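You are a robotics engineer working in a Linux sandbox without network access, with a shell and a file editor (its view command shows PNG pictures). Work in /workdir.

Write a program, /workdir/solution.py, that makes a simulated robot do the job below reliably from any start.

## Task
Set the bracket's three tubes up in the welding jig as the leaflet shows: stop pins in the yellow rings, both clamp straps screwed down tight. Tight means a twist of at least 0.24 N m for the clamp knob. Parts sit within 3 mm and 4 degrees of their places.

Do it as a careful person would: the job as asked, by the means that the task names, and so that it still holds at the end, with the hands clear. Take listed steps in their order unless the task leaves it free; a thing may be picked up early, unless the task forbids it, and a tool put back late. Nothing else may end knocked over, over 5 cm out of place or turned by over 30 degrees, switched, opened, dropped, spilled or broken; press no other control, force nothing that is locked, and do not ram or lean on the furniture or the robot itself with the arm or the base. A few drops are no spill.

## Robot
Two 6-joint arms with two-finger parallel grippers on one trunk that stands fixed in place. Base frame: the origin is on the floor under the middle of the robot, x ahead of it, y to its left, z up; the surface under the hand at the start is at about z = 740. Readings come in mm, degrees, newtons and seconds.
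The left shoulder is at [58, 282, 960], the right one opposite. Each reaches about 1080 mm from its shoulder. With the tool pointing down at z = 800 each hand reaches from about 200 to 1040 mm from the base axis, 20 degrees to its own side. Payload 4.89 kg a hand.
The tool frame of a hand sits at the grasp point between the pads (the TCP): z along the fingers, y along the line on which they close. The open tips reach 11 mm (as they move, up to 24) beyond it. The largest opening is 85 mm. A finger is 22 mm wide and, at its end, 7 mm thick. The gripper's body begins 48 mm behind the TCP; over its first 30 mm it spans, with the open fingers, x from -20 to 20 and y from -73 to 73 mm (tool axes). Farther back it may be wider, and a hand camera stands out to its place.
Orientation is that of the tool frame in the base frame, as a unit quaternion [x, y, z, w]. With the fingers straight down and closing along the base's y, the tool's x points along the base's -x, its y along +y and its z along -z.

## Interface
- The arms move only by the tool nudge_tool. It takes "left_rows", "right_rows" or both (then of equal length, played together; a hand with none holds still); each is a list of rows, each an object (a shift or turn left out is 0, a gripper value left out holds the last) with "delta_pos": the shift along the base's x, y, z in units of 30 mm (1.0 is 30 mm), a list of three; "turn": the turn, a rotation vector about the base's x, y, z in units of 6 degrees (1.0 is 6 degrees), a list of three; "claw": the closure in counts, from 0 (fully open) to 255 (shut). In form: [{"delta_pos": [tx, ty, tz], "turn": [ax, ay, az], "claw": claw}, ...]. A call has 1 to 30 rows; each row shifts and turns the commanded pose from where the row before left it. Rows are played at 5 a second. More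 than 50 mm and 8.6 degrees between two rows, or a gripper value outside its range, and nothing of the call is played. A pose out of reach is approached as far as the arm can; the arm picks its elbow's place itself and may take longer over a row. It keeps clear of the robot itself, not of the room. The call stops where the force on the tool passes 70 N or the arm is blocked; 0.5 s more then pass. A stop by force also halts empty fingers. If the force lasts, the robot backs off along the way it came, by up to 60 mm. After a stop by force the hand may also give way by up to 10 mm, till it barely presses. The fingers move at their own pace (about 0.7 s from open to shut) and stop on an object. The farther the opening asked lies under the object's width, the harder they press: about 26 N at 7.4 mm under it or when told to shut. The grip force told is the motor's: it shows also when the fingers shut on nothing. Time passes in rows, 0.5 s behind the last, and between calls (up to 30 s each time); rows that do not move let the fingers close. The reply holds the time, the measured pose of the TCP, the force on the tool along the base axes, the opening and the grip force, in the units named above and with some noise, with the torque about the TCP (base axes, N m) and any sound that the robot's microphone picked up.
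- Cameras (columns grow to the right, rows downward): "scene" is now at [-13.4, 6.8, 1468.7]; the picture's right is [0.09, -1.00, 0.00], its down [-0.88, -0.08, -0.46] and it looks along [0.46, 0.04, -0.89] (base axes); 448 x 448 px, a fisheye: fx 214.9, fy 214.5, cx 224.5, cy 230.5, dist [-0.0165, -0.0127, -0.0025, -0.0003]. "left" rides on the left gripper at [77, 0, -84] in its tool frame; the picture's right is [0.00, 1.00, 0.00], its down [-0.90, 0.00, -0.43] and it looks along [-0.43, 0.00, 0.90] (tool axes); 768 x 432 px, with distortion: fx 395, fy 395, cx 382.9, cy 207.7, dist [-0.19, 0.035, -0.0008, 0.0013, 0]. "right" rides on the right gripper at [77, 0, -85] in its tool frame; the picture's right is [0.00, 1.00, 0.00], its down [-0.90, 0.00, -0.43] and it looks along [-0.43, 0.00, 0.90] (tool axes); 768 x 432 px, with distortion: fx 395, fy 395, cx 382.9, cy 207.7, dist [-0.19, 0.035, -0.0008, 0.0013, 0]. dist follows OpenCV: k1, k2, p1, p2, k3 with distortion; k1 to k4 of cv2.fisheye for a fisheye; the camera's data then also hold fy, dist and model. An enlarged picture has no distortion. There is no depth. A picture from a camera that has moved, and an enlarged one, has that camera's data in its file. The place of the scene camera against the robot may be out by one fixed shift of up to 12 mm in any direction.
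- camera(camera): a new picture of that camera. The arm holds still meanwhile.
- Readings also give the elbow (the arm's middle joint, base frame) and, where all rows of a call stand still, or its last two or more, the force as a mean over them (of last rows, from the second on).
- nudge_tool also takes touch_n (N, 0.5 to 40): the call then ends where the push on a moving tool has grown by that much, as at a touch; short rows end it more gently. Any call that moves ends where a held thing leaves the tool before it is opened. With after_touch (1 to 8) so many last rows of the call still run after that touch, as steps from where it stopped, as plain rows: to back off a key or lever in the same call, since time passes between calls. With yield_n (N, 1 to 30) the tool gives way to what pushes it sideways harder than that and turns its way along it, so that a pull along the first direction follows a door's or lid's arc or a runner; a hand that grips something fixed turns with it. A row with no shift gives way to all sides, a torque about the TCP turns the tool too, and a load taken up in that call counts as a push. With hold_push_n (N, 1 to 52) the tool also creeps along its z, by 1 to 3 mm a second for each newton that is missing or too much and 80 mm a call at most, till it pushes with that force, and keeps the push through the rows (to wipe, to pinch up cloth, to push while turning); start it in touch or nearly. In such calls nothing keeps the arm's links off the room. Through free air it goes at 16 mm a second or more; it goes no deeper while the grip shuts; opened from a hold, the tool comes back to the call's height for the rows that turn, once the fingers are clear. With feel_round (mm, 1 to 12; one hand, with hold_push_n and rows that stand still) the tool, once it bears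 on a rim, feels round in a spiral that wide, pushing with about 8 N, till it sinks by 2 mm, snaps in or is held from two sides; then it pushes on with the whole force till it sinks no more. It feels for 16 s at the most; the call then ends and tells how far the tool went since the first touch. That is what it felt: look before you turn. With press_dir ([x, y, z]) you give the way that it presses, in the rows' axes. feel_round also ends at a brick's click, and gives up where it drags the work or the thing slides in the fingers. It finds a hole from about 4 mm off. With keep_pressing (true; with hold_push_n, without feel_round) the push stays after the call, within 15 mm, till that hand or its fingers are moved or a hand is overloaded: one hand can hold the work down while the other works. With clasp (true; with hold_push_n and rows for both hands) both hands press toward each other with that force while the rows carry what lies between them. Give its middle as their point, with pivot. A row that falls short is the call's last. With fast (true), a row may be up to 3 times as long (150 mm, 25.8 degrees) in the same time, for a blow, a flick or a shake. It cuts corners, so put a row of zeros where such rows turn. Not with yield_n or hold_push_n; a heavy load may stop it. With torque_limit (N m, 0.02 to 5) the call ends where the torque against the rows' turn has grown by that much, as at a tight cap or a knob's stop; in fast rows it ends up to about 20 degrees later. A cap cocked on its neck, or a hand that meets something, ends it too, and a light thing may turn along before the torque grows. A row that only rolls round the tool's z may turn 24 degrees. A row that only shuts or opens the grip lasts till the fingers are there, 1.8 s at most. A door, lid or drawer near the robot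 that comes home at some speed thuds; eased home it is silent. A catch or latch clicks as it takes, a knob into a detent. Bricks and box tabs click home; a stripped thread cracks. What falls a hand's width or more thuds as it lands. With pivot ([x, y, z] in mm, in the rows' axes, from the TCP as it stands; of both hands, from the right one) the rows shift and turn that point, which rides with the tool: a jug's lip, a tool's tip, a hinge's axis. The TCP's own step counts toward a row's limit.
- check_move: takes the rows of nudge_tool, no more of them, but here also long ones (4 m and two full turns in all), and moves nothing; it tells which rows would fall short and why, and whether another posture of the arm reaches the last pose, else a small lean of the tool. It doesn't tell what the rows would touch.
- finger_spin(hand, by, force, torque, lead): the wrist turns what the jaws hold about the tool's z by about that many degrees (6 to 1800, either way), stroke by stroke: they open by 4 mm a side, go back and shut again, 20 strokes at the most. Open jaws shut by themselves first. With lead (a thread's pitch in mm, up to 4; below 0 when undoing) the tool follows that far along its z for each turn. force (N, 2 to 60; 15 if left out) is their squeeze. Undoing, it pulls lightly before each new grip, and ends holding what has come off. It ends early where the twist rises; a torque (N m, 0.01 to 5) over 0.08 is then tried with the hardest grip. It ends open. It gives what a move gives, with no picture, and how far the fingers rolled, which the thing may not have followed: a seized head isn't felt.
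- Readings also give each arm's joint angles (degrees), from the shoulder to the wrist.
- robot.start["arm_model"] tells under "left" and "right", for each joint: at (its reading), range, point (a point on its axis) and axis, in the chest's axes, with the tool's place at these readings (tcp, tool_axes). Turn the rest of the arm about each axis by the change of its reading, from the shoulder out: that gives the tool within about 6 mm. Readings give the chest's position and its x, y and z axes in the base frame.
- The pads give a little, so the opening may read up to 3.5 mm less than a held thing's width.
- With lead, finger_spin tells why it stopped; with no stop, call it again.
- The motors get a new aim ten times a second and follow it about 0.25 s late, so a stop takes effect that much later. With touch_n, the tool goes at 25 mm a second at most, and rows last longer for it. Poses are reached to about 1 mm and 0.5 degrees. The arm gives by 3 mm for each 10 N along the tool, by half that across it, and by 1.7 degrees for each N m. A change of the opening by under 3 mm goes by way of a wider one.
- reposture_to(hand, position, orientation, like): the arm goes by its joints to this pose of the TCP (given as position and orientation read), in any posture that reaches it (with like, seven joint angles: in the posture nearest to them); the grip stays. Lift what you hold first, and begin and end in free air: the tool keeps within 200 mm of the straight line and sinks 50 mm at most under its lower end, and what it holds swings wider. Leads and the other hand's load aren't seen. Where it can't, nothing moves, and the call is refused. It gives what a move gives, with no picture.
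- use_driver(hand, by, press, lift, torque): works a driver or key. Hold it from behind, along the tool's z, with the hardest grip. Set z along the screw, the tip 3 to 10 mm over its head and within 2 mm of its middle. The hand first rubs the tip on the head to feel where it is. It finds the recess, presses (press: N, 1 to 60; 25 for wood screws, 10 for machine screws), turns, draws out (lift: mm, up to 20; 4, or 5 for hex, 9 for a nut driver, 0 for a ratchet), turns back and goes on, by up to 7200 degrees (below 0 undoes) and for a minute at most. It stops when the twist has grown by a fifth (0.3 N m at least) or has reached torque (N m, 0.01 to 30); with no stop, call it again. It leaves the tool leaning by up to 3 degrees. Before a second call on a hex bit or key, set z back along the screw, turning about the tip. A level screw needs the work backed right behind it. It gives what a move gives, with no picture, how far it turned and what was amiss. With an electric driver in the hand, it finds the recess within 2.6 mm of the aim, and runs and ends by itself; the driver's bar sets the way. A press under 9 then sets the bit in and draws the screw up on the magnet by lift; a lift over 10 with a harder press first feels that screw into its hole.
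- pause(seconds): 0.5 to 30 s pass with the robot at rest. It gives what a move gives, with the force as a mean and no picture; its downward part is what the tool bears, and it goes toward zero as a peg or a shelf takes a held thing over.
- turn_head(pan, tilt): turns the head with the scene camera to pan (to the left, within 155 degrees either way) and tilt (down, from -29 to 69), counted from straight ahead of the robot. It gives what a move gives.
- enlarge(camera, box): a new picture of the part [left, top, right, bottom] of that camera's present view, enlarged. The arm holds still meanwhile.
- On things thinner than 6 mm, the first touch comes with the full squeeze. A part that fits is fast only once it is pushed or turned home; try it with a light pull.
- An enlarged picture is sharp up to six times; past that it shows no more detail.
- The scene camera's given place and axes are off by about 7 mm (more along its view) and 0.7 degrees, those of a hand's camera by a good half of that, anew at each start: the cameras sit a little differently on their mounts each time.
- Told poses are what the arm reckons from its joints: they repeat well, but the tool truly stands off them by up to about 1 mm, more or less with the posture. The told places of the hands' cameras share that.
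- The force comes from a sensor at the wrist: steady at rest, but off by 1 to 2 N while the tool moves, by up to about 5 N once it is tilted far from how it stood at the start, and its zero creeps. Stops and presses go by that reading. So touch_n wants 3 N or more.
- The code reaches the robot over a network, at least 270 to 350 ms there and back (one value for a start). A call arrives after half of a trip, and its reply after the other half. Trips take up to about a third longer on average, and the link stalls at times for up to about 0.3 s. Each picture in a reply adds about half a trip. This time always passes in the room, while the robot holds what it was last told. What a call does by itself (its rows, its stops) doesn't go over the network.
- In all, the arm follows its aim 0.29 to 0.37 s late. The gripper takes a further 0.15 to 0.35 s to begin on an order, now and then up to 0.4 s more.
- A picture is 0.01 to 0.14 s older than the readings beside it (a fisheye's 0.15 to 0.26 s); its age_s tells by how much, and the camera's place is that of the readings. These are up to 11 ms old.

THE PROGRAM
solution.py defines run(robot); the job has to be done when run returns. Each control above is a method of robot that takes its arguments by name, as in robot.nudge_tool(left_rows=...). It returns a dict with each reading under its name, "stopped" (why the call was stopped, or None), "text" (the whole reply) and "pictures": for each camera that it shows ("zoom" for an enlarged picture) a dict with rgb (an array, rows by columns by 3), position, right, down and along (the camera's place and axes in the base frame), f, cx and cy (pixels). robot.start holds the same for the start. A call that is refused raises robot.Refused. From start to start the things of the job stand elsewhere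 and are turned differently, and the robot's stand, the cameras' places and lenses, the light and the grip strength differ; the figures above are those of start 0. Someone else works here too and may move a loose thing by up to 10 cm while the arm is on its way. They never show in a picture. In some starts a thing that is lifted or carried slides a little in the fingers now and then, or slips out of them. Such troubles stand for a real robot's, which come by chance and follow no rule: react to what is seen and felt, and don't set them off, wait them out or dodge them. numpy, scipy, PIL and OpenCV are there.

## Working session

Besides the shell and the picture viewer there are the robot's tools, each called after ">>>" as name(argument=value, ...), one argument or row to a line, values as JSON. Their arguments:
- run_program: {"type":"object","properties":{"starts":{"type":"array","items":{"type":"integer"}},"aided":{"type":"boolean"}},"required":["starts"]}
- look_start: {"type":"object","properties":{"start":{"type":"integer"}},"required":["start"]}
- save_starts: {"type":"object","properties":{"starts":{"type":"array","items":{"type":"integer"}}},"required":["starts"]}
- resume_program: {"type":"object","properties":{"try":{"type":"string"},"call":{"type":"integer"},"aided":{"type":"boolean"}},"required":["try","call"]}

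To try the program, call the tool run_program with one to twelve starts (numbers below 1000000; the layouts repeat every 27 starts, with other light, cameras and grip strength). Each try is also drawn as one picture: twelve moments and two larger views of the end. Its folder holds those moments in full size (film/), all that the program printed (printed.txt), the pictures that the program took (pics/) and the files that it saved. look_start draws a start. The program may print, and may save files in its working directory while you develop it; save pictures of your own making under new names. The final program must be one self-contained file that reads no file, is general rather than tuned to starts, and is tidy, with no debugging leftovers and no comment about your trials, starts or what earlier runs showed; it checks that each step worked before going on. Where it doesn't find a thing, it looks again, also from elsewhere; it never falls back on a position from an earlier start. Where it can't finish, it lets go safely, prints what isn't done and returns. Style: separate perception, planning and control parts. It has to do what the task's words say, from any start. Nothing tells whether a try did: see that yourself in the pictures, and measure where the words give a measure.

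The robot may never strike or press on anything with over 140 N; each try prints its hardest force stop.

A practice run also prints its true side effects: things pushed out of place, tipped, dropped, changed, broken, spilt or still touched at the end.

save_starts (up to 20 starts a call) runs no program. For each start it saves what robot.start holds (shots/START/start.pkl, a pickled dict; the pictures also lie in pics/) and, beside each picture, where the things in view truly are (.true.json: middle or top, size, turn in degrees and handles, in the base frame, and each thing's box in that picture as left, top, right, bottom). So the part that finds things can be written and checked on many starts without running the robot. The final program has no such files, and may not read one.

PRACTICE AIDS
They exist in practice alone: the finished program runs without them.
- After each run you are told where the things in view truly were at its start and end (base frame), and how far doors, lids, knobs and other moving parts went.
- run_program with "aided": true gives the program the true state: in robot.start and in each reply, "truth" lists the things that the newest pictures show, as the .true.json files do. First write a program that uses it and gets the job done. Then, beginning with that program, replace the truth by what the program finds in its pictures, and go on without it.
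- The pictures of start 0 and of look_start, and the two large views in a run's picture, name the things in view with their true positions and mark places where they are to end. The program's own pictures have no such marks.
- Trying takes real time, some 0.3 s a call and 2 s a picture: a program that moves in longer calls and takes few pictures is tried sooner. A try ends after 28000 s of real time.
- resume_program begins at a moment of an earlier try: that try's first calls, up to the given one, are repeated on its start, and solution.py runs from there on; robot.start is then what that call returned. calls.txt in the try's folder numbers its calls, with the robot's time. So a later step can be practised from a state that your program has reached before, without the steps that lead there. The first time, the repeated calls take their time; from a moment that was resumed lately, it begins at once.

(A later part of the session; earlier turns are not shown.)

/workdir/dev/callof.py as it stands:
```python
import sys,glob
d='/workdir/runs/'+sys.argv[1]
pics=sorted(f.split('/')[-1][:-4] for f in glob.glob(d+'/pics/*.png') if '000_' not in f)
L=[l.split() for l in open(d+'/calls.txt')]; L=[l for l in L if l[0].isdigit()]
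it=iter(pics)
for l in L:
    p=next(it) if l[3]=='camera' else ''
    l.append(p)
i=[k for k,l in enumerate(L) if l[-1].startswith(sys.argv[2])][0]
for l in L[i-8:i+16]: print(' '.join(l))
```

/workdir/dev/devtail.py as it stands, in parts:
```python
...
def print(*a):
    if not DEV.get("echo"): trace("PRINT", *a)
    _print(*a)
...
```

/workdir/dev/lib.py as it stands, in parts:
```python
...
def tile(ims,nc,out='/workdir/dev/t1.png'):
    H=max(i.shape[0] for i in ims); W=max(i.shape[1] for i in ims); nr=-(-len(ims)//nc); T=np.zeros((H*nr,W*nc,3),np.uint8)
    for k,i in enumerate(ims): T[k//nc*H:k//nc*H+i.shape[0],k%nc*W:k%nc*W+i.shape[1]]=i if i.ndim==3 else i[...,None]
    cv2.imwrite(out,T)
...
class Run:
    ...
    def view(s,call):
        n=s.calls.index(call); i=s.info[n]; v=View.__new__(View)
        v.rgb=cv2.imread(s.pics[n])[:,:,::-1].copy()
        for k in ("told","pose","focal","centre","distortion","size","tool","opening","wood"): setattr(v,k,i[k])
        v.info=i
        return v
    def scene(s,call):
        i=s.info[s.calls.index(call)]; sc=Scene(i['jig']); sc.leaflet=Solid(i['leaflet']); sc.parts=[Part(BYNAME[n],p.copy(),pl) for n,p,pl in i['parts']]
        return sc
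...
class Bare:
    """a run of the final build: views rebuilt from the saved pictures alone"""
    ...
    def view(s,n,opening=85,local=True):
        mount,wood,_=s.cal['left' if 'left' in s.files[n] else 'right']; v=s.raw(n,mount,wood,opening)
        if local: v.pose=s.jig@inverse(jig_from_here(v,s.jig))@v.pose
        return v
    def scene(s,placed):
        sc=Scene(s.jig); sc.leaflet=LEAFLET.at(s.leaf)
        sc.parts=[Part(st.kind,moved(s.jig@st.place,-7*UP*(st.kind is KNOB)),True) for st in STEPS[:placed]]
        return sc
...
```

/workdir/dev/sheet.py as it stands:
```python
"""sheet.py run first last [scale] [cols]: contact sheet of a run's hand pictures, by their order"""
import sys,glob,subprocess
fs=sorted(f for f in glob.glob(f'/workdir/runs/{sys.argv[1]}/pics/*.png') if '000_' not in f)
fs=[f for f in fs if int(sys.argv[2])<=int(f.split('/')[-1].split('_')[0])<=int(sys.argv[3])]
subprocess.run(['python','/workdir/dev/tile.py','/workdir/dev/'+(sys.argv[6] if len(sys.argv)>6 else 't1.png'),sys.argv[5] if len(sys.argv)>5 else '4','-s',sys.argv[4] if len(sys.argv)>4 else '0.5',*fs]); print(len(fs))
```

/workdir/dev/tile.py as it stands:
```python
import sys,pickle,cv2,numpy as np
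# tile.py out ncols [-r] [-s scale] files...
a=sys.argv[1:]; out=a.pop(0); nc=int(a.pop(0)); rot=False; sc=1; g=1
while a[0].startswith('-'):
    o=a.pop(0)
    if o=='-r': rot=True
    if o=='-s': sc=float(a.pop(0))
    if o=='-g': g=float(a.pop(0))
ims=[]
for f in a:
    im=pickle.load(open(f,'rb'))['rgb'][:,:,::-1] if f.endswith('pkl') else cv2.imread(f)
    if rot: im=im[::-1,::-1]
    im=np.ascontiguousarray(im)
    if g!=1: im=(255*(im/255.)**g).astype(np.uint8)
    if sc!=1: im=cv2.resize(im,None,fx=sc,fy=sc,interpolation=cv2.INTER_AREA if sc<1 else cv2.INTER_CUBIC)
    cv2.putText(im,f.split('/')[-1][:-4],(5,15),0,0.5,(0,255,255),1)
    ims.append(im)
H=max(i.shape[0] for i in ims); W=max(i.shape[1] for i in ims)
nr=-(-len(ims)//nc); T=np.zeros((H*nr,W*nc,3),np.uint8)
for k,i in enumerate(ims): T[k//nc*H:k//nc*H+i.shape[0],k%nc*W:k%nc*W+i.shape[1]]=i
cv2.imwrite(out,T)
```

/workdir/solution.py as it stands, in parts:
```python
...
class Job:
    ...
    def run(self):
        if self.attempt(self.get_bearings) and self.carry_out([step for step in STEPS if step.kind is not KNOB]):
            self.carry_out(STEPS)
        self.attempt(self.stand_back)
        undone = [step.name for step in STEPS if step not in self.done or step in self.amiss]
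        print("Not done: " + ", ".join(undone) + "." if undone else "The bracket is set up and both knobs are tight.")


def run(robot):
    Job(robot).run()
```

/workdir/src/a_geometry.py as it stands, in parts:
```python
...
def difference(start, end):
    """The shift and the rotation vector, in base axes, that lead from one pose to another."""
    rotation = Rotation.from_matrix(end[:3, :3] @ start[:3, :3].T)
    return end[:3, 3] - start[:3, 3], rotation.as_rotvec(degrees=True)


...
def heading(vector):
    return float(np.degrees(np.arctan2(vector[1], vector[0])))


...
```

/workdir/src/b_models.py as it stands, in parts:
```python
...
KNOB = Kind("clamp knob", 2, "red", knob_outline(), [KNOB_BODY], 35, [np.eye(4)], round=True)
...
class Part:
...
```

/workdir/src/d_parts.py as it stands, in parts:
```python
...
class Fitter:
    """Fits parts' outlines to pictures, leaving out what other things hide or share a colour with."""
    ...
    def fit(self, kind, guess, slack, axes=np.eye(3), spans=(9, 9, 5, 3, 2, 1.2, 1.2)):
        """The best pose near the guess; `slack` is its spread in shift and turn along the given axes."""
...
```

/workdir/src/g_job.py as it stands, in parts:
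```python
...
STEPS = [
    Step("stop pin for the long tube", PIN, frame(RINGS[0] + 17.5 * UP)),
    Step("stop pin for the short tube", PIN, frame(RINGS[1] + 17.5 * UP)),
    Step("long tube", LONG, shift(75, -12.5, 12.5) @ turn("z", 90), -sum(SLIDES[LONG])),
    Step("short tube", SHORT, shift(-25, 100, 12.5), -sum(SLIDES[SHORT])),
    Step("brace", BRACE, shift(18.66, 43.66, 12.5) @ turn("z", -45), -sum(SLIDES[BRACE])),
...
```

>>> run_program(
  starts=[270005,270006,270007,270008,270009,270010,270011,270012],
)

```text
start 270005: the program ran to its end; ended at 1245 s after 462 calls; force stops 0; side effects: none; picture: runs/051_start270005/film.png
truly, at the start (base frame, mm): long leg tube middle [789.0, 269.0, 752.0], turned 9.0 degrees; short leg tube middle [878.0, 454.0, 752.0], turned -172.0 degrees; mitred brace middle [829.0, 349.0, 752.0], turned -2.0 degrees; stop pin middle [1093.0, -279.0, 764.0], turned 89.0 degrees; stop pin middle [1004.0, -180.0, 764.0], turned 101.0 degrees; stop pin middle [816.0, -338.0, 764.0], turned 151.0 degrees; clamp strap middle [723.0, -140.0, 744.0], turned 9.0 degrees; clamp strap middle [763.0, -289.0, 744.0], turned 3.0 degrees; clamp knob middle [672.0, -197.0, 752.0], turned 169.0 degrees; clamp knob middle [658.0, -276.0, 752.0], turned 39.0 degrees
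truly, at the end (base frame, mm): long leg tube middle [888.0, 37.0, 768.0], turned -90.0 degrees; short leg tube middle [788.0, 150.0, 768.0], turned 180.0 degrees; mitred brace middle [831.0, 93.0, 768.0], turned -44.0 degrees; stop pin middle [813.0, 74.0, 766.0], turned 130.0 degrees; stop pin middle [763.0, 175.0, 766.0], turned 129.0 degrees; stop pin middle [913.0, -26.0, 766.0], turned 177.0 degrees; clamp strap middle [729.0, 113.0, 785.0], turned -90.0 degrees; clamp strap middle [850.0, -57.0, 785.0], turned 0.0 degrees; clamp knob middle [850.0, -57.0, 801.0], turned 149.0 degrees; clamp knob middle [728.0, 112.0, 801.0], turned 26.0 degrees
The knob on the long tube's strap is tight at 0.42 N m.
The knob on the short tube's strap is tight at 0.43 N m.
The bracket is set up and both knobs are tight.

start 270006: the program ran to its end; ended at 1261 s after 472 calls; force stops 0; side effects: none; picture: runs/051_start270006/film.png
truly, at the start (base frame, mm): long leg tube middle [782.0, 267.0, 752.0], turned -165.0 degrees; short leg tube middle [765.0, 508.0, 752.0], turned -164.0 degrees; mitred brace middle [744.0, 377.0, 752.0], turned -21.0 degrees; stop pin middle [863.0, -152.0, 752.0], turned 177.0 degrees; stop pin middle [663.0, -37.0, 764.0], turned 49.0 degrees; stop pin middle [1014.0, -119.0, 764.0], turned -178.0 degrees; clamp strap middle [716.0, -140.0, 744.0], turned 7.0 degrees; clamp strap middle [697.0, -266.0, 754.0], turned 1.0 degrees; clamp knob middle [845.0, -293.0, 752.0], turned -60.0 degrees; clamp knob middle [760.0, -345.0, 752.0], turned 25.0 degrees
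truly, at the end (base frame, mm): long leg tube middle [888.0, 37.0, 768.0], turned 90.0 degrees; short leg tube middle [788.0, 150.0, 768.0], turned 180.0 degrees; mitred brace middle [831.0, 93.0, 768.0], turned -45.0 degrees; stop pin middle [813.0, 75.0, 766.0], turned -35.0 degrees; stop pin middle [913.0, -26.0, 766.0], turned 45.0 degrees; stop pin middle [763.0, 175.0, 766.0], turned -157.0 degrees; clamp strap middle [728.0, 111.0, 785.0], turned 90.0 degrees; clamp strap middle [852.0, -57.0, 785.0], turned 0.0 degrees; clamp knob middle [728.0, 112.0, 801.0], turned -75.0 degrees; clamp knob middle [850.0, -57.0, 801.0], turned 18.0 degrees
The knob on the long tube's strap is tight at 0.44 N m.
The knob on the short tube's strap is tight at 0.44 N m.
The bracket is set up and both knobs are tight.

start 270007: the program ran to its end; ended at 1292 s after 470 calls; force stops 0; side effects: none; picture: runs/051_start270007/film.png
truly, at the start (base frame, mm): long leg tube middle [868.0, 153.0, 752.0], turned -18.0 degrees; short leg tube middle [881.0, 281.0, 752.0], turned -24.0 degrees; mitred brace middle [672.0, 225.0, 752.0], turned 118.0 degrees; stop pin middle [967.0, -117.0, 764.0], turned -19.0 degrees; stop pin middle [846.0, -304.0, 764.0], turned 130.0 degrees; stop pin middle [747.0, -412.0, 764.0], turned -46.0 degrees; clamp strap middle [668.0, -249.0, 744.0], turned 8.0 degrees; clamp strap middle [764.0, -362.0, 758.0], turned 1.0 degrees; clamp knob middle [703.0, -511.0, 752.0], turned 137.0 degrees; clamp knob middle [637.0, -474.0, 752.0], turned 140.0 degrees
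truly, at the end (base frame, mm): long leg tube middle [888.0, -63.0, 768.0], turned -90.0 degrees; short leg tube middle [788.0, 50.0, 768.0], turned -1.0 degrees; mitred brace middle [831.0, -7.0, 768.0], turned -45.0 degrees; stop pin middle [813.0, -25.0, 766.0], turned 9.0 degrees; stop pin middle [913.0, -126.0, 766.0], turned 139.0 degrees; stop pin middle [763.0, 75.0, 766.0], turned -11.0 degrees; clamp strap middle [728.0, 12.0, 785.0], turned 90.0 degrees; clamp strap middle [851.0, -157.0, 785.0], turned 0.0 degrees; clamp knob middle [728.0, 12.0, 801.0], turned 140.0 degrees; clamp knob middle [850.0, -157.0, 801.0], turned 149.0 degrees
Trouble: the clamp knob has been moved.
The knob on the long tube's strap is tight at 0.45 N m.
The knob on the short tube's strap is tight at 0.51 N m.
The bracket is set up and both knobs are tight.

start 270008: the program ran to its end; ended at 1369 s after 521 calls; force stops 0; side effects: none; picture: runs/051_start270008/film.png
truly, at the start (base frame, mm): long leg tube middle [819.0, 319.0, 752.0], turned -166.0 degrees; short leg tube middle [1017.0, 505.0, 752.0], turned 160.0 degrees; mitred brace middle [759.0, 414.0, 752.0], turned -164.0 degrees; stop pin middle [829.0, -279.0, 764.0], turned -72.0 degrees; stop pin middle [807.0, -347.0, 764.0], turned -18.0 degrees; stop pin middle [892.0, -276.0, 764.0], turned 53.0 degrees; clamp strap middle [812.0, -124.0, 758.0], turned -3.0 degrees; clamp strap middle [808.0, -195.0, 758.0], turned 0.0 degrees; clamp knob middle [714.0, -169.0, 752.0], turned -114.0 degrees; clamp knob middle [837.0, -72.0, 752.0], turned -101.0 degrees
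truly, at the end (base frame, mm): long leg tube middle [938.0, 87.0, 768.0], turned 90.0 degrees; short leg tube middle [838.0, 200.0, 768.0], turned 0.0 degrees; mitred brace middle [881.0, 143.0, 768.0], turned -45.0 degrees; stop pin middle [964.0, 24.0, 766.0], turned -56.0 degrees; stop pin middle [863.0, 125.0, 766.0], turned 37.0 degrees; stop pin middle [813.0, 225.0, 766.0], turned 101.0 degrees; clamp strap middle [900.0, -8.0, 785.0], turned 0.0 degrees; clamp strap middle [778.0, 161.0, 785.0], turned 91.0 degrees; clamp knob middle [778.0, 162.0, 801.0], turned -134.0 degrees; clamp knob middle [901.0, -7.0, 801.0], turned 161.0 degrees
The knob on the long tube's strap is tight at 0.48 N m.
The knob on the short tube's strap is tight at 0.47 N m.
The bracket is set up and both knobs are tight.

start 270009: the program ran to its end; ended at 1244 s after 460 calls; force stops 0; side effects: none; picture: runs/051_start270009/film.png
truly, at the start (base frame, mm): long leg tube middle [833.0, 258.0, 752.0], turned -10.0 degrees; short leg tube middle [907.0, 486.0, 752.0], turned -125.0 degrees; mitred brace middle [795.0, 349.0, 752.0], turned 178.0 degrees; stop pin middle [659.0, -274.0, 764.0], turned 106.0 degrees; stop pin middle [951.0, -406.0, 764.0], turned -54.0 degrees; stop pin middle [777.0, -386.0, 764.0], turned -173.0 degrees; clamp strap middle [765.0, -139.0, 744.0], turned -8.0 degrees; clamp strap middle [812.0, -287.0, 744.0], turned -2.0 degrees; clamp knob middle [702.0, -352.0, 752.0], turned -34.0 degrees
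truly, at the end (base frame, mm): long leg tube middle [888.0, 37.0, 768.0], turned -90.0 degrees; short leg tube middle [788.0, 150.0, 768.0], turned 180.0 degrees; mitred brace middle [831.0, 93.0, 768.0], turned -45.0 degrees; stop pin middle [813.0, 75.0, 766.0], turned 145.0 degrees; stop pin middle [764.0, 175.0, 766.0], turned -14.0 degrees; stop pin middle [913.0, -25.0, 766.0], turned -155.0 degrees; clamp strap middle [728.0, 112.0, 785.0], turned 90.0 degrees; clamp strap middle [850.0, -57.0, 785.0], turned 0.0 degrees; clamp knob middle [728.0, 112.0, 801.0], turned -120.0 degrees; clamp knob middle [850.0, -57.0, 801.0], turned -46.0 degrees
The knob on the long tube's strap is tight at 0.45 N m.
The knob on the short tube's strap is tight at 0.42 N m.
The bracket is set up and both knobs are tight.

start 270010: the program ran to its end; ended at 1282 s after 483 calls; force stops 0; side effects: none; picture: runs/051_start270010/film.png
truly, at the start (base frame, mm): long leg tube middle [835.0, 158.0, 752.0], turned 171.0 degrees; short leg tube middle [918.0, 375.0, 752.0], turned -36.0 degrees; mitred brace middle [836.0, 234.0, 752.0], turned -5.0 degrees; stop pin middle [873.0, -386.0, 764.0], turned 70.0 degrees; stop pin middle [737.0, -445.0, 764.0], turned -154.0 degrees; stop pin middle [672.0, -284.0, 764.0], turned 161.0 degrees; clamp strap middle [758.0, -285.0, 758.0], turned 0.0 degrees; clamp strap middle [762.0, -378.0, 752.0], turned 0.0 degrees; clamp knob middle [654.0, -486.0, 752.0], turned -116.0 degrees; clamp knob middle [767.0, -237.0, 752.0], turned 171.0 degrees
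truly, at the end (base frame, mm): long leg tube middle [888.0, -63.0, 768.0], turned -90.0 degrees; short leg tube middle [787.0, 50.0, 768.0], turned 0.0 degrees; mitred brace middle [831.0, -6.0, 768.0], turned -44.0 degrees; stop pin middle [813.0, -25.0, 766.0], turned 114.0 degrees; stop pin middle [763.0, 75.0, 766.0], turned -116.0 degrees; stop pin middle [914.0, -125.0, 766.0], turned 171.0 degrees; clamp strap middle [850.0, -157.0, 785.0], turned 0.0 degrees; clamp strap middle [728.0, 13.0, 785.0], turned 90.0 degrees; clamp knob middle [851.0, -157.0, 801.0], turned -114.0 degrees; clamp knob middle [728.0, 13.0, 801.0], turned -148.0 degrees
The knob on the long tube's strap is tight at 0.49 N m.
The knob on the short tube's strap is tight at 0.51 N m.
The bracket is set up and both knobs are tight.

start 270011: the program ran to its end; ended at 1473 s after 548 calls; force stops 0; side effects: none; picture: runs/051_start270011/film.png
truly, at the start (base frame, mm): long leg tube middle [935.0, 336.0, 752.0], turned -4.0 degrees; short leg tube middle [942.0, 562.0, 752.0], turned 140.0 degrees; mitred brace middle [904.0, 430.0, 752.0], turned -163.0 degrees; stop pin middle [883.0, -290.0, 764.0], turned 69.0 degrees; stop pin middle [744.0, -57.0, 764.0], turned 156.0 degrees; stop pin middle [948.0, -174.0, 764.0], turned 142.0 degrees; clamp strap middle [862.0, -93.0, 744.0], turned 1.0 degrees; clamp strap middle [856.0, -214.0, 758.0], turned 7.0 degrees; clamp knob middle [760.0, -209.0, 752.0], turned 79.0 degrees; clamp knob middle [978.0, -87.0, 752.0], turned -21.0 degrees
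truly, at the end (base frame, mm): long leg tube middle [988.0, 87.0, 768.0], turned -90.0 degrees; short leg tube middle [888.0, 200.0, 768.0], turned 180.0 degrees; mitred brace middle [931.0, 143.0, 768.0], turned -45.0 degrees; stop pin middle [913.0, 125.0, 766.0], turned 111.0 degrees; stop pin middle [1013.0, 24.0, 766.0], turned 131.0 degrees; stop pin middle [863.0, 225.0, 766.0], turned 179.0 degrees; clamp strap middle [829.0, 162.0, 785.0], turned -90.0 degrees; clamp strap middle [949.0, -7.0, 785.0], turned 1.0 degrees; clamp knob middle [951.0, -7.0, 801.0], turned 68.0 degrees; clamp knob middle [828.0, 162.0, 801.0], turned -77.0 degrees
Trouble: the fingers met something on their way to the short tube.
Trouble: the short tube is no longer where it was.
The knob on the long tube's strap is tight at 0.51 N m.
The knob on the short tube's strap is tight at 0.47 N m.
The bracket is set up and both knobs are tight.

start 270012: the program ran to its end; ended at 1306 s after 479 calls; force stops 0; side effects: none; picture: runs/051_start270012/film.png
truly, at the start (base frame, mm): long leg tube middle [753.0, 331.0, 752.0], turned 4.0 degrees; short leg tube middle [763.0, 515.0, 752.0], turned -36.0 degrees; mitred brace middle [810.0, 384.0, 752.0], turned 2.0 degrees; stop pin middle [679.0, -269.0, 764.0], turned -142.0 degrees; stop pin middle [836.0, -93.0, 752.0], turned -176.0 degrees; stop pin middle [707.0, -348.0, 764.0], turned 139.0 degrees; clamp strap middle [758.0, -135.0, 758.0], turned 0.0 degrees; clamp strap middle [753.0, -196.0, 758.0], turned 5.0 degrees; clamp knob middle [793.0, -278.0, 752.0], turned -166.0 degrees; clamp knob middle [655.0, -88.0, 752.0], turned 48.0 degrees
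truly, at the end (base frame, mm): long leg tube middle [888.0, 87.0, 768.0], turned -90.0 degrees; short leg tube middle [787.0, 201.0, 768.0], turned 0.0 degrees; mitred brace middle [831.0, 144.0, 768.0], turned -45.0 degrees; stop pin middle [914.0, 25.0, 766.0], turned -124.0 degrees; stop pin middle [813.0, 125.0, 766.0], turned 20.0 degrees; stop pin middle [763.0, 226.0, 766.0], turned 170.0 degrees; clamp strap middle [851.0, -7.0, 785.0], turned 0.0 degrees; clamp strap middle [728.0, 162.0, 785.0], turned 90.0 degrees; clamp knob middle [728.0, 163.0, 801.0], turned -177.0 degrees; clamp knob middle [851.0, -7.0, 801.0], turned 21.0 degrees
The knob on the long tube's strap is tight at 0.44 N m.
The knob on the short tube's strap is tight at 0.50 N m.
The bracket is set up and both knobs are tight.
```

```bash
cd /workdir && ls runs/051_start270011/pics/*.png | sed 's/.*\///; s/.png//' | tr '\n' ' '; python dev/sheet.py 051_start270011 180 260 0.4 5 t1.png
```

```text
000_left 000_right 000_scene 003_right 006_right 008_right 011_right 014_right 016_right 022_left 024_left 027_left 030_left 032_left 036_left 038_left 042_left 044_left 047_left 052_left 055_left 057_left 061_left 065_left 070_left 081_left 085_left 090_right 094_right 096_right 100_right 105_right 116_right 120_right 125_left 127_left 129_left 133_left 137_left 160_left 163_left 165_left 167_left 169_left 176_left 178_left 180_left 183_left 185_left 189_left 193_left 216_left 218_left 220_left 223_left 225_left 228_left 232_left 254_left 256_left 260_right 262_right 265_right 267_right 271_right 282_right 285_right 287_right 290_right 293_right 296_right 300_right 311_right 314_right 318_left 322_left 324_left 327_left 331_left 342_left 344_left 346_left 348_left 351_right 353_right 356_right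 359_right 363_right 374_right 378_right 380_right 500_right 504_right 506_right 508_right 511_right 514_right 518_right 528_right 531_right 535_left 595_left 597_left 599_left 601_left 15
```

View /workdir/dev/t1.png

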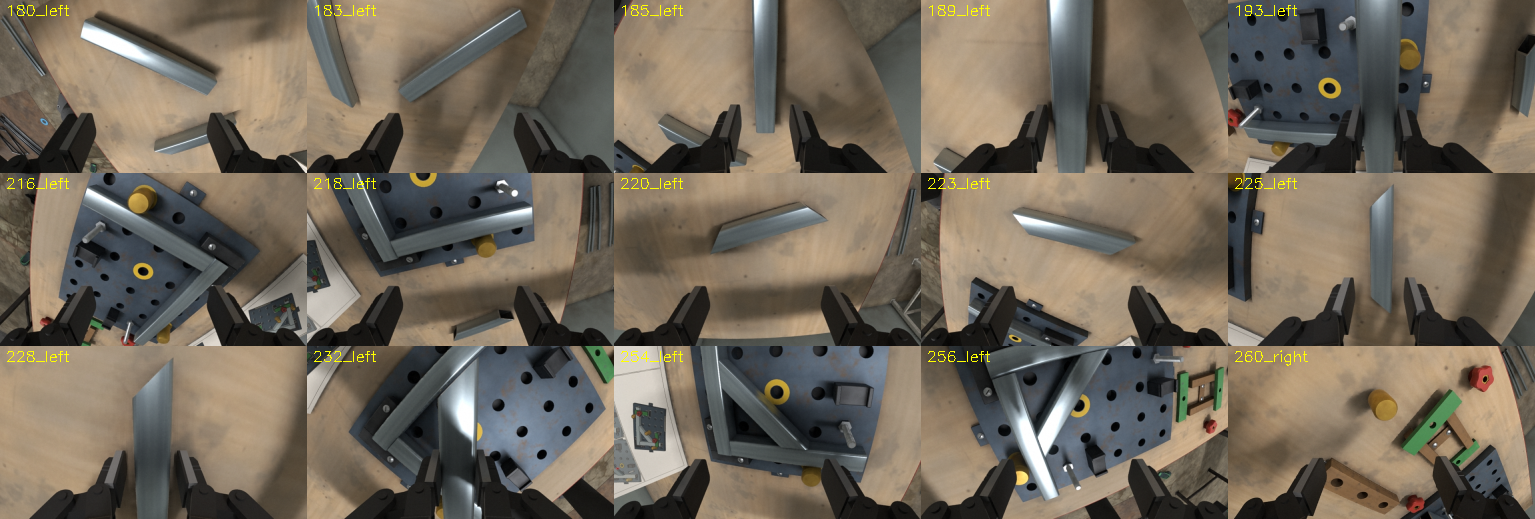

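```bash
cd /workdir && python dev/sheet.py 051_start270011 164 179 0.5 3 t1.png
```

```text
5
```

View /workdir/dev/t1.png

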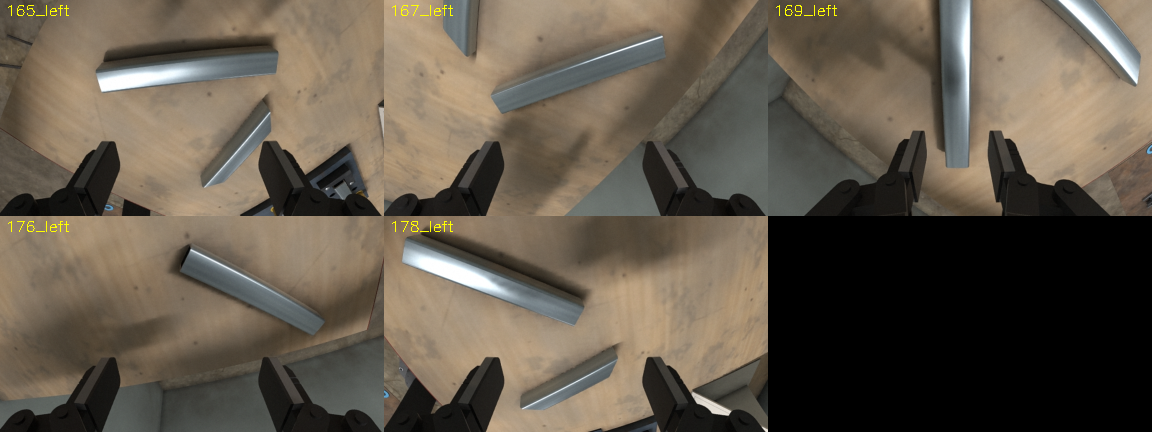

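>>> run_program(
  starts=[270013,270014,270015,413377,598214,722901,865530,937468],
)

```text
start 270013: the program ran to its end; ended at 1322 s after 499 calls; force stops 0; side effects: none; picture: runs/052_start270013/film.png
truly, at the start (base frame, mm): long leg tube middle [822.0, 262.0, 752.0], turned 173.0 degrees; short leg tube middle [896.0, 486.0, 752.0], turned 152.0 degrees; mitred brace middle [819.0, 388.0, 752.0], turned -5.0 degrees; stop pin middle [859.0, -335.0, 764.0], turned 45.0 degrees; stop pin middle [888.0, -263.0, 764.0], turned -83.0 degrees; stop pin middle [1094.0, -167.0, 764.0], turned -17.0 degrees; clamp strap middle [809.0, -170.0, 758.0], turned -4.0 degrees; clamp strap middle [808.0, -262.0, 758.0], turned 1.0 degrees; clamp knob middle [768.0, -408.0, 752.0], turned -100.0 degrees; clamp knob middle [905.0, -163.0, 752.0], turned 46.0 degrees
truly, at the end (base frame, mm): long leg tube middle [938.0, 37.0, 768.0], turned 90.0 degrees; short leg tube middle [838.0, 150.0, 768.0], turned 179.0 degrees; mitred brace middle [880.0, 93.0, 768.0], turned -45.0 degrees; stop pin middle [813.0, 175.0, 766.0], turned 79.0 degrees; stop pin middle [963.0, -26.0, 766.0], turned -54.0 degrees; stop pin middle [863.0, 74.0, 766.0], turned 19.0 degrees; clamp strap middle [778.0, 112.0, 785.0], turned 90.0 degrees; clamp strap middle [902.0, -57.0, 785.0], turned 1.0 degrees; clamp knob middle [778.0, 112.0, 801.0], turned -108.0 degrees; clamp knob middle [900.0, -57.0, 801.0], turned 9.0 degrees
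The knob on the long tube's strap is tight at 0.53 N m.
The knob on the short tube's strap is tight at 0.50 N m.
The bracket is set up and both knobs are tight.

start 270014: the program ran to its end; ended at 1357 s after 504 calls; force stops 0; side effects: none; picture: runs/052_start270014/film.png
truly, at the start (base frame, mm): long leg tube middle [862.0, 262.0, 752.0], turned -3.0 degrees; short leg tube middle [729.0, 470.0, 752.0], turned -122.0 degrees; mitred brace middle [912.0, 340.0, 752.0], turned 162.0 degrees; stop pin middle [687.0, -32.0, 752.0], turned 86.0 degrees; stop pin middle [714.0, -214.0, 764.0], turned 34.0 degrees; stop pin middle [919.0, -143.0, 764.0], turned -176.0 degrees; clamp strap middle [808.0, -185.0, 758.0], turned 0.0 degrees; clamp strap middle [845.0, -290.0, 744.0], turned -22.0 degrees; clamp knob middle [861.0, -383.0, 752.0], turned -45.0 degrees; clamp knob middle [794.0, -386.0, 752.0], turned -9.0 degrees
truly, at the end (base frame, mm): long leg tube middle [938.0, 37.0, 768.0], turned -90.0 degrees; short leg tube middle [837.0, 150.0, 768.0], turned 180.0 degrees; mitred brace middle [882.0, 93.0, 768.0], turned -45.0 degrees; stop pin middle [863.0, 75.0, 766.0], turned -72.0 degrees; stop pin middle [964.0, -26.0, 766.0], turned 56.0 degrees; stop pin middle [813.0, 175.0, 766.0], turned -156.0 degrees; clamp strap middle [899.0, -59.0, 785.0], turned -1.0 degrees; clamp strap middle [779.0, 112.0, 785.0], turned -90.0 degrees; clamp knob middle [900.0, -57.0, 801.0], turned -56.0 degrees; clamp knob middle [778.0, 112.0, 801.0], turned -2.0 degrees
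The knob on the long tube's strap is tight at 0.46 N m.
The knob on the short tube's strap is tight at 0.46 N m.
The bracket is set up and both knobs are tight.

start 270015: the program ran to its end; ended at 1299 s after 501 calls; force stops 0; side effects: none; picture: runs/052_start270015/film.png
truly, at the start (base frame, mm): long leg tube middle [872.0, 281.0, 752.0], turned 7.0 degrees; short leg tube middle [782.0, 479.0, 752.0], turned 12.0 degrees; mitred brace middle [771.0, 360.0, 752.0], turned -13.0 degrees; stop pin middle [806.0, -133.0, 764.0], turned 176.0 degrees; stop pin middle [879.0, -342.0, 764.0], turned 154.0 degrees; stop pin middle [901.0, -173.0, 764.0], turned 73.0 degrees; clamp strap middle [803.0, -177.0, 758.0], turned 4.0 degrees; clamp strap middle [741.0, -252.0, 753.0], turned -26.0 degrees; clamp knob middle [1048.0, -316.0, 752.0], turned -124.0 degrees; clamp knob middle [821.0, -394.0, 752.0], turned 99.0 degrees
truly, at the end (base frame, mm): long leg tube middle [938.0, 37.0, 768.0], turned -90.0 degrees; short leg tube middle [838.0, 150.0, 768.0], turned 0.0 degrees; mitred brace middle [881.0, 93.0, 768.0], turned -45.0 degrees; stop pin middle [863.0, 74.0, 766.0], turned 72.0 degrees; stop pin middle [813.0, 175.0, 766.0], turned -172.0 degrees; stop pin middle [963.0, -26.0, 766.0], turned 97.0 degrees; clamp strap middle [900.0, -57.0, 785.0], turned 0.0 degrees; clamp strap middle [778.0, 113.0, 785.0], turned 90.0 degrees; clamp knob middle [778.0, 112.0, 801.0], turned -135.0 degrees; clamp knob middle [900.0, -57.0, 801.0], turned 91.0 degrees
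The knob on the long tube's strap is tight at 0.48 N m.
The knob on the short tube's strap is tight at 0.48 N m.
The bracket is set up and both knobs are tight.

start 413377: the program ran to its end; ended at 1262 s after 457 calls; force stops 0; side effects: none; picture: runs/052_start413377/film.png
truly, at the start (base frame, mm): long leg tube middle [868.0, 153.0, 752.0], turned -18.0 degrees; short leg tube middle [881.0, 282.0, 752.0], turned -24.0 degrees; mitred brace middle [672.0, 226.0, 752.0], turned 118.0 degrees; stop pin middle [846.0, -304.0, 764.0], turned 130.0 degrees; stop pin middle [748.0, -412.0, 764.0], turned -46.0 degrees; clamp strap middle [668.0, -248.0, 744.0], turned 8.0 degrees; clamp strap middle [764.0, -362.0, 758.0], turned 1.0 degrees; clamp knob middle [703.0, -511.0, 752.0], turned 137.0 degrees; clamp knob middle [638.0, -474.0, 752.0], turned 140.0 degrees
truly, at the end (base frame, mm): long leg tube middle [888.0, -63.0, 768.0], turned -90.0 degrees; short leg tube middle [787.0, 50.0, 768.0], turned 0.0 degrees; mitred brace middle [831.0, -6.0, 768.0], turned -44.0 degrees; stop pin middle [813.0, -25.0, 766.0], turned 9.0 degrees; stop pin middle [763.0, 75.0, 766.0], turned 155.0 degrees; stop pin middle [913.0, -125.0, 766.0], turned -28.0 degrees; clamp strap middle [728.0, 12.0, 785.0], turned 90.0 degrees; clamp strap middle [851.0, -156.0, 785.0], turned 0.0 degrees; clamp knob middle [728.0, 13.0, 801.0], turned 144.0 degrees; clamp knob middle [851.0, -157.0, 801.0], turned 149.0 degrees
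The knob on the long tube's strap is tight at 0.45 N m.
The knob on the short tube's strap is tight at 0.42 N m.
The bracket is set up and both knobs are tight.

start 598214: the program ran to its end; ended at 1226 s after 439 calls; force stops 0; side effects: none; picture: runs/052_start598214/film.png
truly, at the start (base frame, mm): long leg tube middle [745.0, 228.0, 752.0], turned 171.0 degrees; short leg tube middle [836.0, 324.0, 752.0], turned 24.0 degrees; mitred brace middle [743.0, 468.0, 752.0], turned 30.0 degrees; stop pin middle [1004.0, -224.0, 764.0], turned 132.0 degrees; stop pin middle [637.0, -282.0, 764.0], turned 36.0 degrees; stop pin middle [810.0, -375.0, 764.0], turned 40.0 degrees; clamp strap middle [758.0, -235.0, 758.0], turned 0.0 degrees; clamp strap middle [760.0, -294.0, 758.0], turned -10.0 degrees; clamp knob middle [654.0, -362.0, 752.0], turned 3.0 degrees; clamp knob middle [638.0, -88.0, 752.0], turned 100.0 degrees
truly, at the end (base frame, mm): long leg tube middle [888.0, -13.0, 768.0], turned 90.0 degrees; short leg tube middle [788.0, 100.0, 768.0], turned 0.0 degrees; mitred brace middle [831.0, 43.0, 768.0], turned -45.0 degrees; stop pin middle [813.0, 25.0, 766.0], turned 174.0 degrees; stop pin middle [914.0, -76.0, 766.0], turned 57.0 degrees; stop pin middle [763.0, 125.0, 766.0], turned 76.0 degrees; clamp strap middle [851.0, -107.0, 785.0], turned 0.0 degrees; clamp strap middle [729.0, 63.0, 785.0], turned 90.0 degrees; clamp knob middle [850.0, -107.0, 801.0], turned -8.0 degrees; clamp knob middle [728.0, 62.0, 801.0], turned 82.0 degrees
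The knob on the long tube's strap is tight at 0.47 N m.
The knob on the short tube's strap is tight at 0.46 N m.
The bracket is set up and both knobs are tight.

start 722901: the program ran to its end; ended at 1340 s after 490 calls; force stops 0; side effects: none; picture: runs/052_start722901/film.png
truly, at the start (base frame, mm): long leg tube middle [741.0, 256.0, 752.0], turned -14.0 degrees; short leg tube middle [864.0, 423.0, 752.0], turned 6.0 degrees; mitred brace middle [710.0, 351.0, 752.0], turned 4.0 degrees; stop pin middle [850.0, -339.0, 764.0], turned -75.0 degrees; stop pin middle [1054.0, -368.0, 764.0], turned 134.0 degrees; stop pin middle [676.0, -192.0, 764.0], turned -95.0 degrees; clamp strap middle [767.0, -191.0, 744.0], turned -4.0 degrees; clamp strap middle [757.0, -295.0, 758.0], turned -7.0 degrees; clamp knob middle [761.0, -439.0, 752.0], turned 70.0 degrees; clamp knob middle [621.0, -114.0, 752.0], turned -9.0 degrees
truly, at the end (base frame, mm): long leg tube middle [888.0, -13.0, 768.0], turned -90.0 degrees; short leg tube middle [788.0, 100.0, 768.0], turned 0.0 degrees; mitred brace middle [831.0, 43.0, 768.0], turned -45.0 degrees; stop pin middle [763.0, 125.0, 766.0], turned -38.0 degrees; stop pin middle [813.0, 25.0, 766.0], turned -150.0 degrees; stop pin middle [913.0, -76.0, 766.0], turned -96.0 degrees; clamp strap middle [728.0, 62.0, 785.0], turned 90.0 degrees; clamp strap middle [851.0, -107.0, 785.0], turned 0.0 degrees; clamp knob middle [728.0, 62.0, 801.0], turned 65.0 degrees; clamp knob middle [850.0, -107.0, 801.0], turned -39.0 degrees
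Trouble: the stop pin has been moved.
Trouble: the stop pin is no longer where it was.
The knob on the long tube's strap is tight at 0.44 N m.
The knob on the short tube's strap is tight at 0.51 N m.
The bracket is set up and both knobs are tight.

start 865530: the program ran to its end; ended at 1286 s after 481 calls; force stops 0; side effects: none; picture: runs/052_start865530/film.png
truly, at the start (base frame, mm): long leg tube middle [854.0, 147.0, 752.0], turned -20.0 degrees; short leg tube middle [972.0, 381.0, 752.0], turned -149.0 degrees; mitred brace middle [791.0, 251.0, 752.0], turned 17.0 degrees; stop pin middle [735.0, -422.0, 764.0], turned 89.0 degrees; stop pin middle [632.0, -216.0, 764.0], turned -111.0 degrees; stop pin middle [838.0, -265.0, 764.0], turned -179.0 degrees; clamp strap middle [753.0, -244.0, 744.0], turned -4.0 degrees; clamp strap middle [758.0, -352.0, 758.0], turned -4.0 degrees; clamp knob middle [658.0, -400.0, 752.0], turned -165.0 degrees; clamp knob middle [808.0, -510.0, 752.0], turned 93.0 degrees
truly, at the end (base frame, mm): long leg tube middle [888.0, -63.0, 768.0], turned -90.0 degrees; short leg tube middle [787.0, 51.0, 768.0], turned 0.0 degrees; mitred brace middle [831.0, -6.0, 768.0], turned -45.0 degrees; stop pin middle [813.0, -25.0, 766.0], turned 41.0 degrees; stop pin middle [763.0, 75.0, 766.0], turned -81.0 degrees; stop pin middle [914.0, -125.0, 766.0], turned -169.0 degrees; clamp strap middle [728.0, 13.0, 785.0], turned 90.0 degrees; clamp strap middle [850.0, -157.0, 785.0], turned 0.0 degrees; clamp knob middle [851.0, -157.0, 801.0], turned -169.0 degrees; clamp knob middle [728.0, 13.0, 801.0], turned 97.0 degrees
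Trouble: the stop pin has been moved.
Trouble: the stop pin is no longer where it was.
The knob on the long tube's strap is tight at 0.43 N m.
The knob on the short tube's strap is tight at 0.46 N m.
The bracket is set up and both knobs are tight.

start 937468: the program ran to its end; ended at 1318 s after 482 calls; force stops 0; side effects: none; picture: runs/052_start937468/film.png
truly, at the start (base frame, mm): long leg tube middle [721.0, 145.0, 752.0], turned -5.0 degrees; short leg tube middle [939.0, 241.0, 752.0], turned 115.0 degrees; mitred brace middle [770.0, 368.0, 752.0], turned -166.0 degrees; stop pin middle [850.0, -249.0, 764.0], turned 18.0 degrees; stop pin middle [952.0, -203.0, 764.0], turned -112.0 degrees; stop pin middle [1020.0, -452.0, 764.0], turned -172.0 degrees; clamp strap middle [757.0, -278.0, 758.0], turned -9.0 degrees; clamp strap middle [764.0, -338.0, 758.0], turned 0.0 degrees; clamp knob middle [669.0, -89.0, 752.0], turned -129.0 degrees; clamp knob middle [645.0, -341.0, 752.0], turned 98.0 degrees
truly, at the end (base frame, mm): long leg tube middle [888.0, -63.0, 768.0], turned 90.0 degrees; short leg tube middle [787.0, 50.0, 768.0], turned 0.0 degrees; mitred brace middle [831.0, -7.0, 768.0], turned -46.0 degrees; stop pin middle [913.0, -126.0, 766.0], turned 25.0 degrees; stop pin middle [763.0, 75.0, 766.0], turned -87.0 degrees; stop pin middle [813.0, -25.0, 766.0], turned -109.0 degrees; clamp strap middle [851.0, -157.0, 785.0], turned 0.0 degrees; clamp strap middle [728.0, 12.0, 785.0], turned 90.0 degrees; clamp knob middle [728.0, 12.0, 801.0], turned -133.0 degrees; clamp knob middle [850.0, -157.0, 801.0], turned 92.0 degrees
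Trouble: the stop pin is no longer where it was.
The knob on the long tube's strap is tight at 0.42 N m.
The knob on the short tube's strap is tight at 0.43 N m.
The bracket is set up and both knobs are tight.
```

```bash
cd /workdir; ls runs/052_start270014/pics/*.png | sed 's/.*\///; s/.png//' | tr '\n' ' '; python dev/sheet.py 052_start270014 300 600 0.3 7 t1.png
```

```text
000_left 000_right 000_scene 004_right 006_right 009_right 011_right 015_right 017_right 024_left 026_left 029_left 032_left 034_left 039_left 041_left 045_left 047_left 050_left 054_left 058_right 061_right 063_right 068_right 073_right 084_right 088_right 090_right 094_right 096_right 101_right 106_right 117_right 121_right 126_left 128_left 130_left 135_left 140_left 163_left 165_left 168_left 170_left 172_left 177_left 181_left 202_left 204_left 206_left 208_left 211_left 214_left 218_left 241_left 243_left 245_left 249_left 251_left 253_left 256_left 260_left 265_left 277_left 280_left 283_right 286_right 288_right 291_right 295_right 305_right 308_right 310_right 312_right 315_right 318_right 322_right 333_right 335_right 337_right 340_right 342_right 345_right 348_right 351_right 353_right 356_right 360_right 369_right 372_right 374_right 463_right 466_right 468_right 471_right 473_right 477_right 481_right 489_right 491_right 494_left 552_left 554_left 557_left 559_left 35
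```

View /workdir/dev/t1.png

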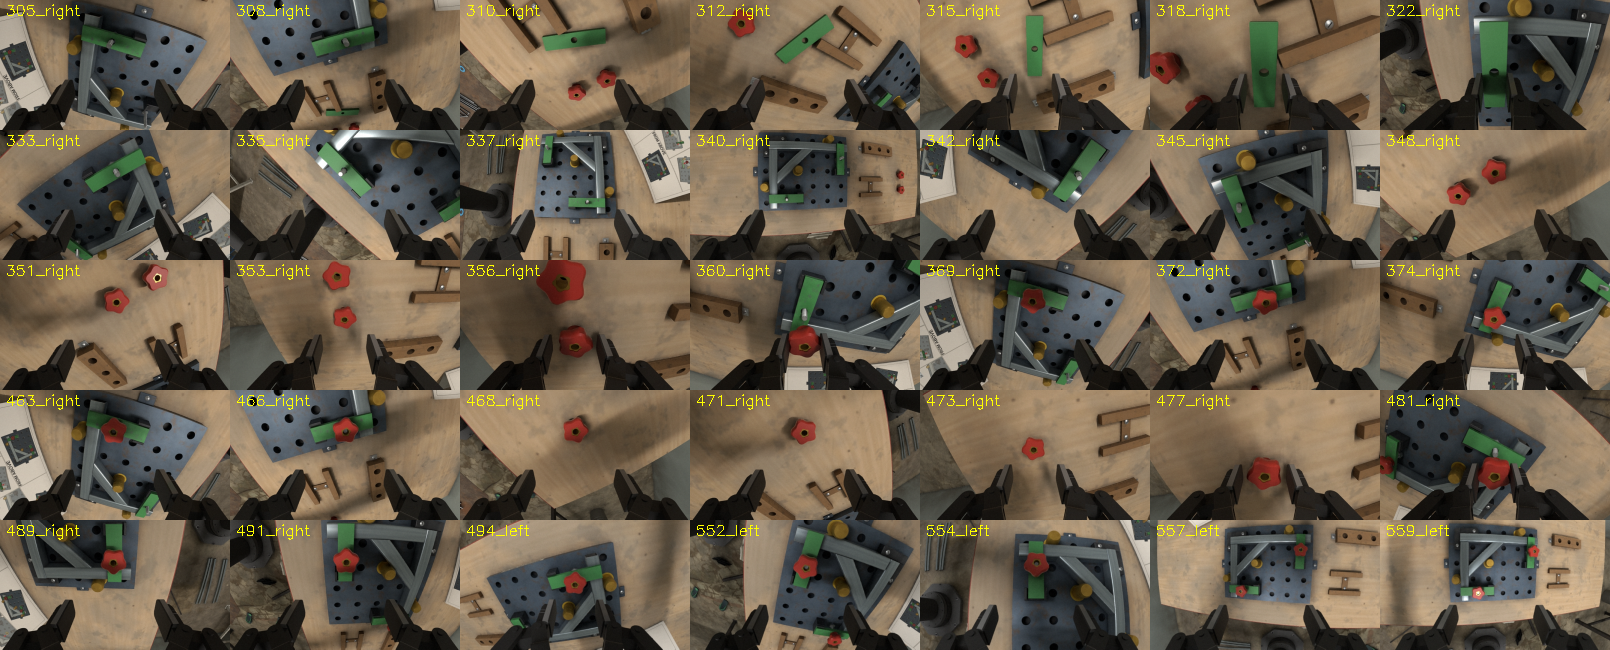

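```bash
cd /workdir && cat > dev/tr2.py <<'EOF'
exec(open('/workdir/dev/lib.py').read())
np.set_printoptions(precision=2)
B=Bare('052_start270014'); print(B.jig[:3,3],heading(B.jig[:3,0]))
for ns,k in (((305,308),7),((337,340),8),((360,),8),((369,372),8),((463,466),9),((557,559),10)):
    sc=B.scene(k); V=[B.view(n) for n in ns]
    if ns==(369,372): sc.parts.append(Part(KNOB,B.jig@STEPS[8].place,True))
    for i in (6,):
        part=sc.parts[i]; m=Fitter(V,sc,part).fit(part.kind,part.pose,[5,5,3,2,2,4],spans=(6,5,3,2,1.2,1.2)); o,r=difference(part.pose,m.pose)
        print(ns,part.kind.name,o,r.round(2),m.good,round(m.share,2),m.found)
EOF
python dev/tr2.py; sed -n '/^26[0-9] /,/^28[0-9] /p' runs/052_start270014/calls.txt | head -0; python dev/callof.py 052_start270014 295
```

```text
[862.77  49.68 755.85] 0.01150563870294197
(305, 308) clamp strap [-1.33 -1.63 -0.15] [-0.22 -0.18 -0.93] True 0.99 [ 53.67 169.85  50.8  172.36]
(337, 340) clamp strap [-1.26 -1.71  0.06] [ 1.05 -0.4  -0.87] True 0.99 [ 51.03 177.38  49.12 171.52]
(360,) clamp strap [-1.31 -1.28 -1.37] [ 0.05  0.22 -1.03] False 0.77 [ 0.   67.44 27.15 67.29]
(369, 372) clamp strap [-1.33 -1.58 -0.12] [-0.06 -0.18 -0.91] True 0.98 [ 50.65 126.05  51.75 136.11]
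(463, 466) clamp strap [-1.33 -1.59 -0.22] [-0.15 -0.12 -0.94] True 0.97 [ 53.66 113.05  50.99 128.06]
(557, 559) clamp strap [-1.52 -1.53 -0.04] [-0.14 -0.12 -0.99] True 0.94 [ 47.87 133.    49.91 123.6 ]
245 597.0 s nudge_tool 
246 597.4 s camera 288_right
247 598.9 s nudge_tool 
248 603.4 s nudge_tool 
249 603.8 s camera 291_right
250 605.5 s nudge_tool 
251 607.2 s nudge_tool 
252 610.0 s nudge_tool 
253 610.3 s camera 295_right
254 611.8 s nudge_tool 
255 613.8 s nudge_tool 
256 619.5 s nudge_tool 
257 637.4 s nudge_tool 
258 639.8 s nudge_tool 
259 642.1 s nudge_tool 
260 643.5 s nudge_tool 
261 647.8 s nudge_tool 
262 648.2 s camera 305_right
263 655.3 s nudge_tool 
264 656.6 s nudge_tool 
265 656.9 s camera 308_right
266 660.4 s nudge_tool 
267 660.8 s camera 310_right
268 667.3 s nudge_tool 
```

```bash
cd /workdir && md5sum solution.py runs/0{49,50,51,52}_*/solution.py | awk '{print $1}' | sort | uniq -c; grep -l "both knobs are tight" runs/0{49,50,51,52}_*/printed.txt | wc -l; grep -H "Trouble" runs/0{49,50,51,52}_*/printed.txt | sed 's/runs.//; s/.printed.txt//' | grep -v "moved\|no longer"; grep -ho "at 0\.[0-9]*" runs/0{49,50,51,52}_*/printed.txt | sort | sed -n '1p;$p'; python - <<'EOF'
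import glob,subprocess
fs=sorted(glob.glob('/workdir/runs/052_start937468/pics/*.png'))[-2:]
subprocess.run(['python','/workdir/dev/tile.py','/workdir/dev/t1.png','2','-s','1',*fs])
EOF
```

```text
     33 1de84e8c4e8071dea34e651ad82087cb
32
049_start81021:Trouble: the long tube slipped out of the fingers.
049_start81022:Trouble: the brace slipped out of the fingers.
050_start270004:Trouble: the short tube slipped out of the fingers.
050_start270004:Trouble: the short tube slipped out of the fingers.
050_start270004:Trouble: the fingers shut to 0 mm, which is not the clamp strap.
050_start81024:Trouble: the fingers shut to 0 mm, which is not the clamp strap.
050_start81025:Trouble: the fingers shut to 0 mm, which is not the clamp strap.
051_start270011:Trouble: the fingers met something on their way to the short tube.
at 0.42
at 0.61
```

View /workdir/dev/t1.png

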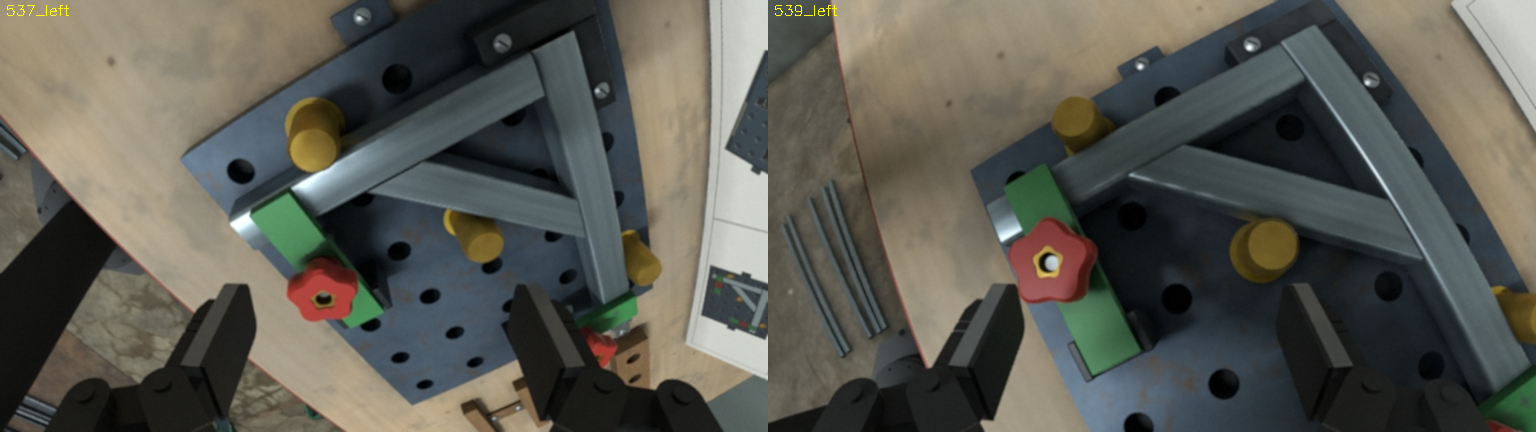

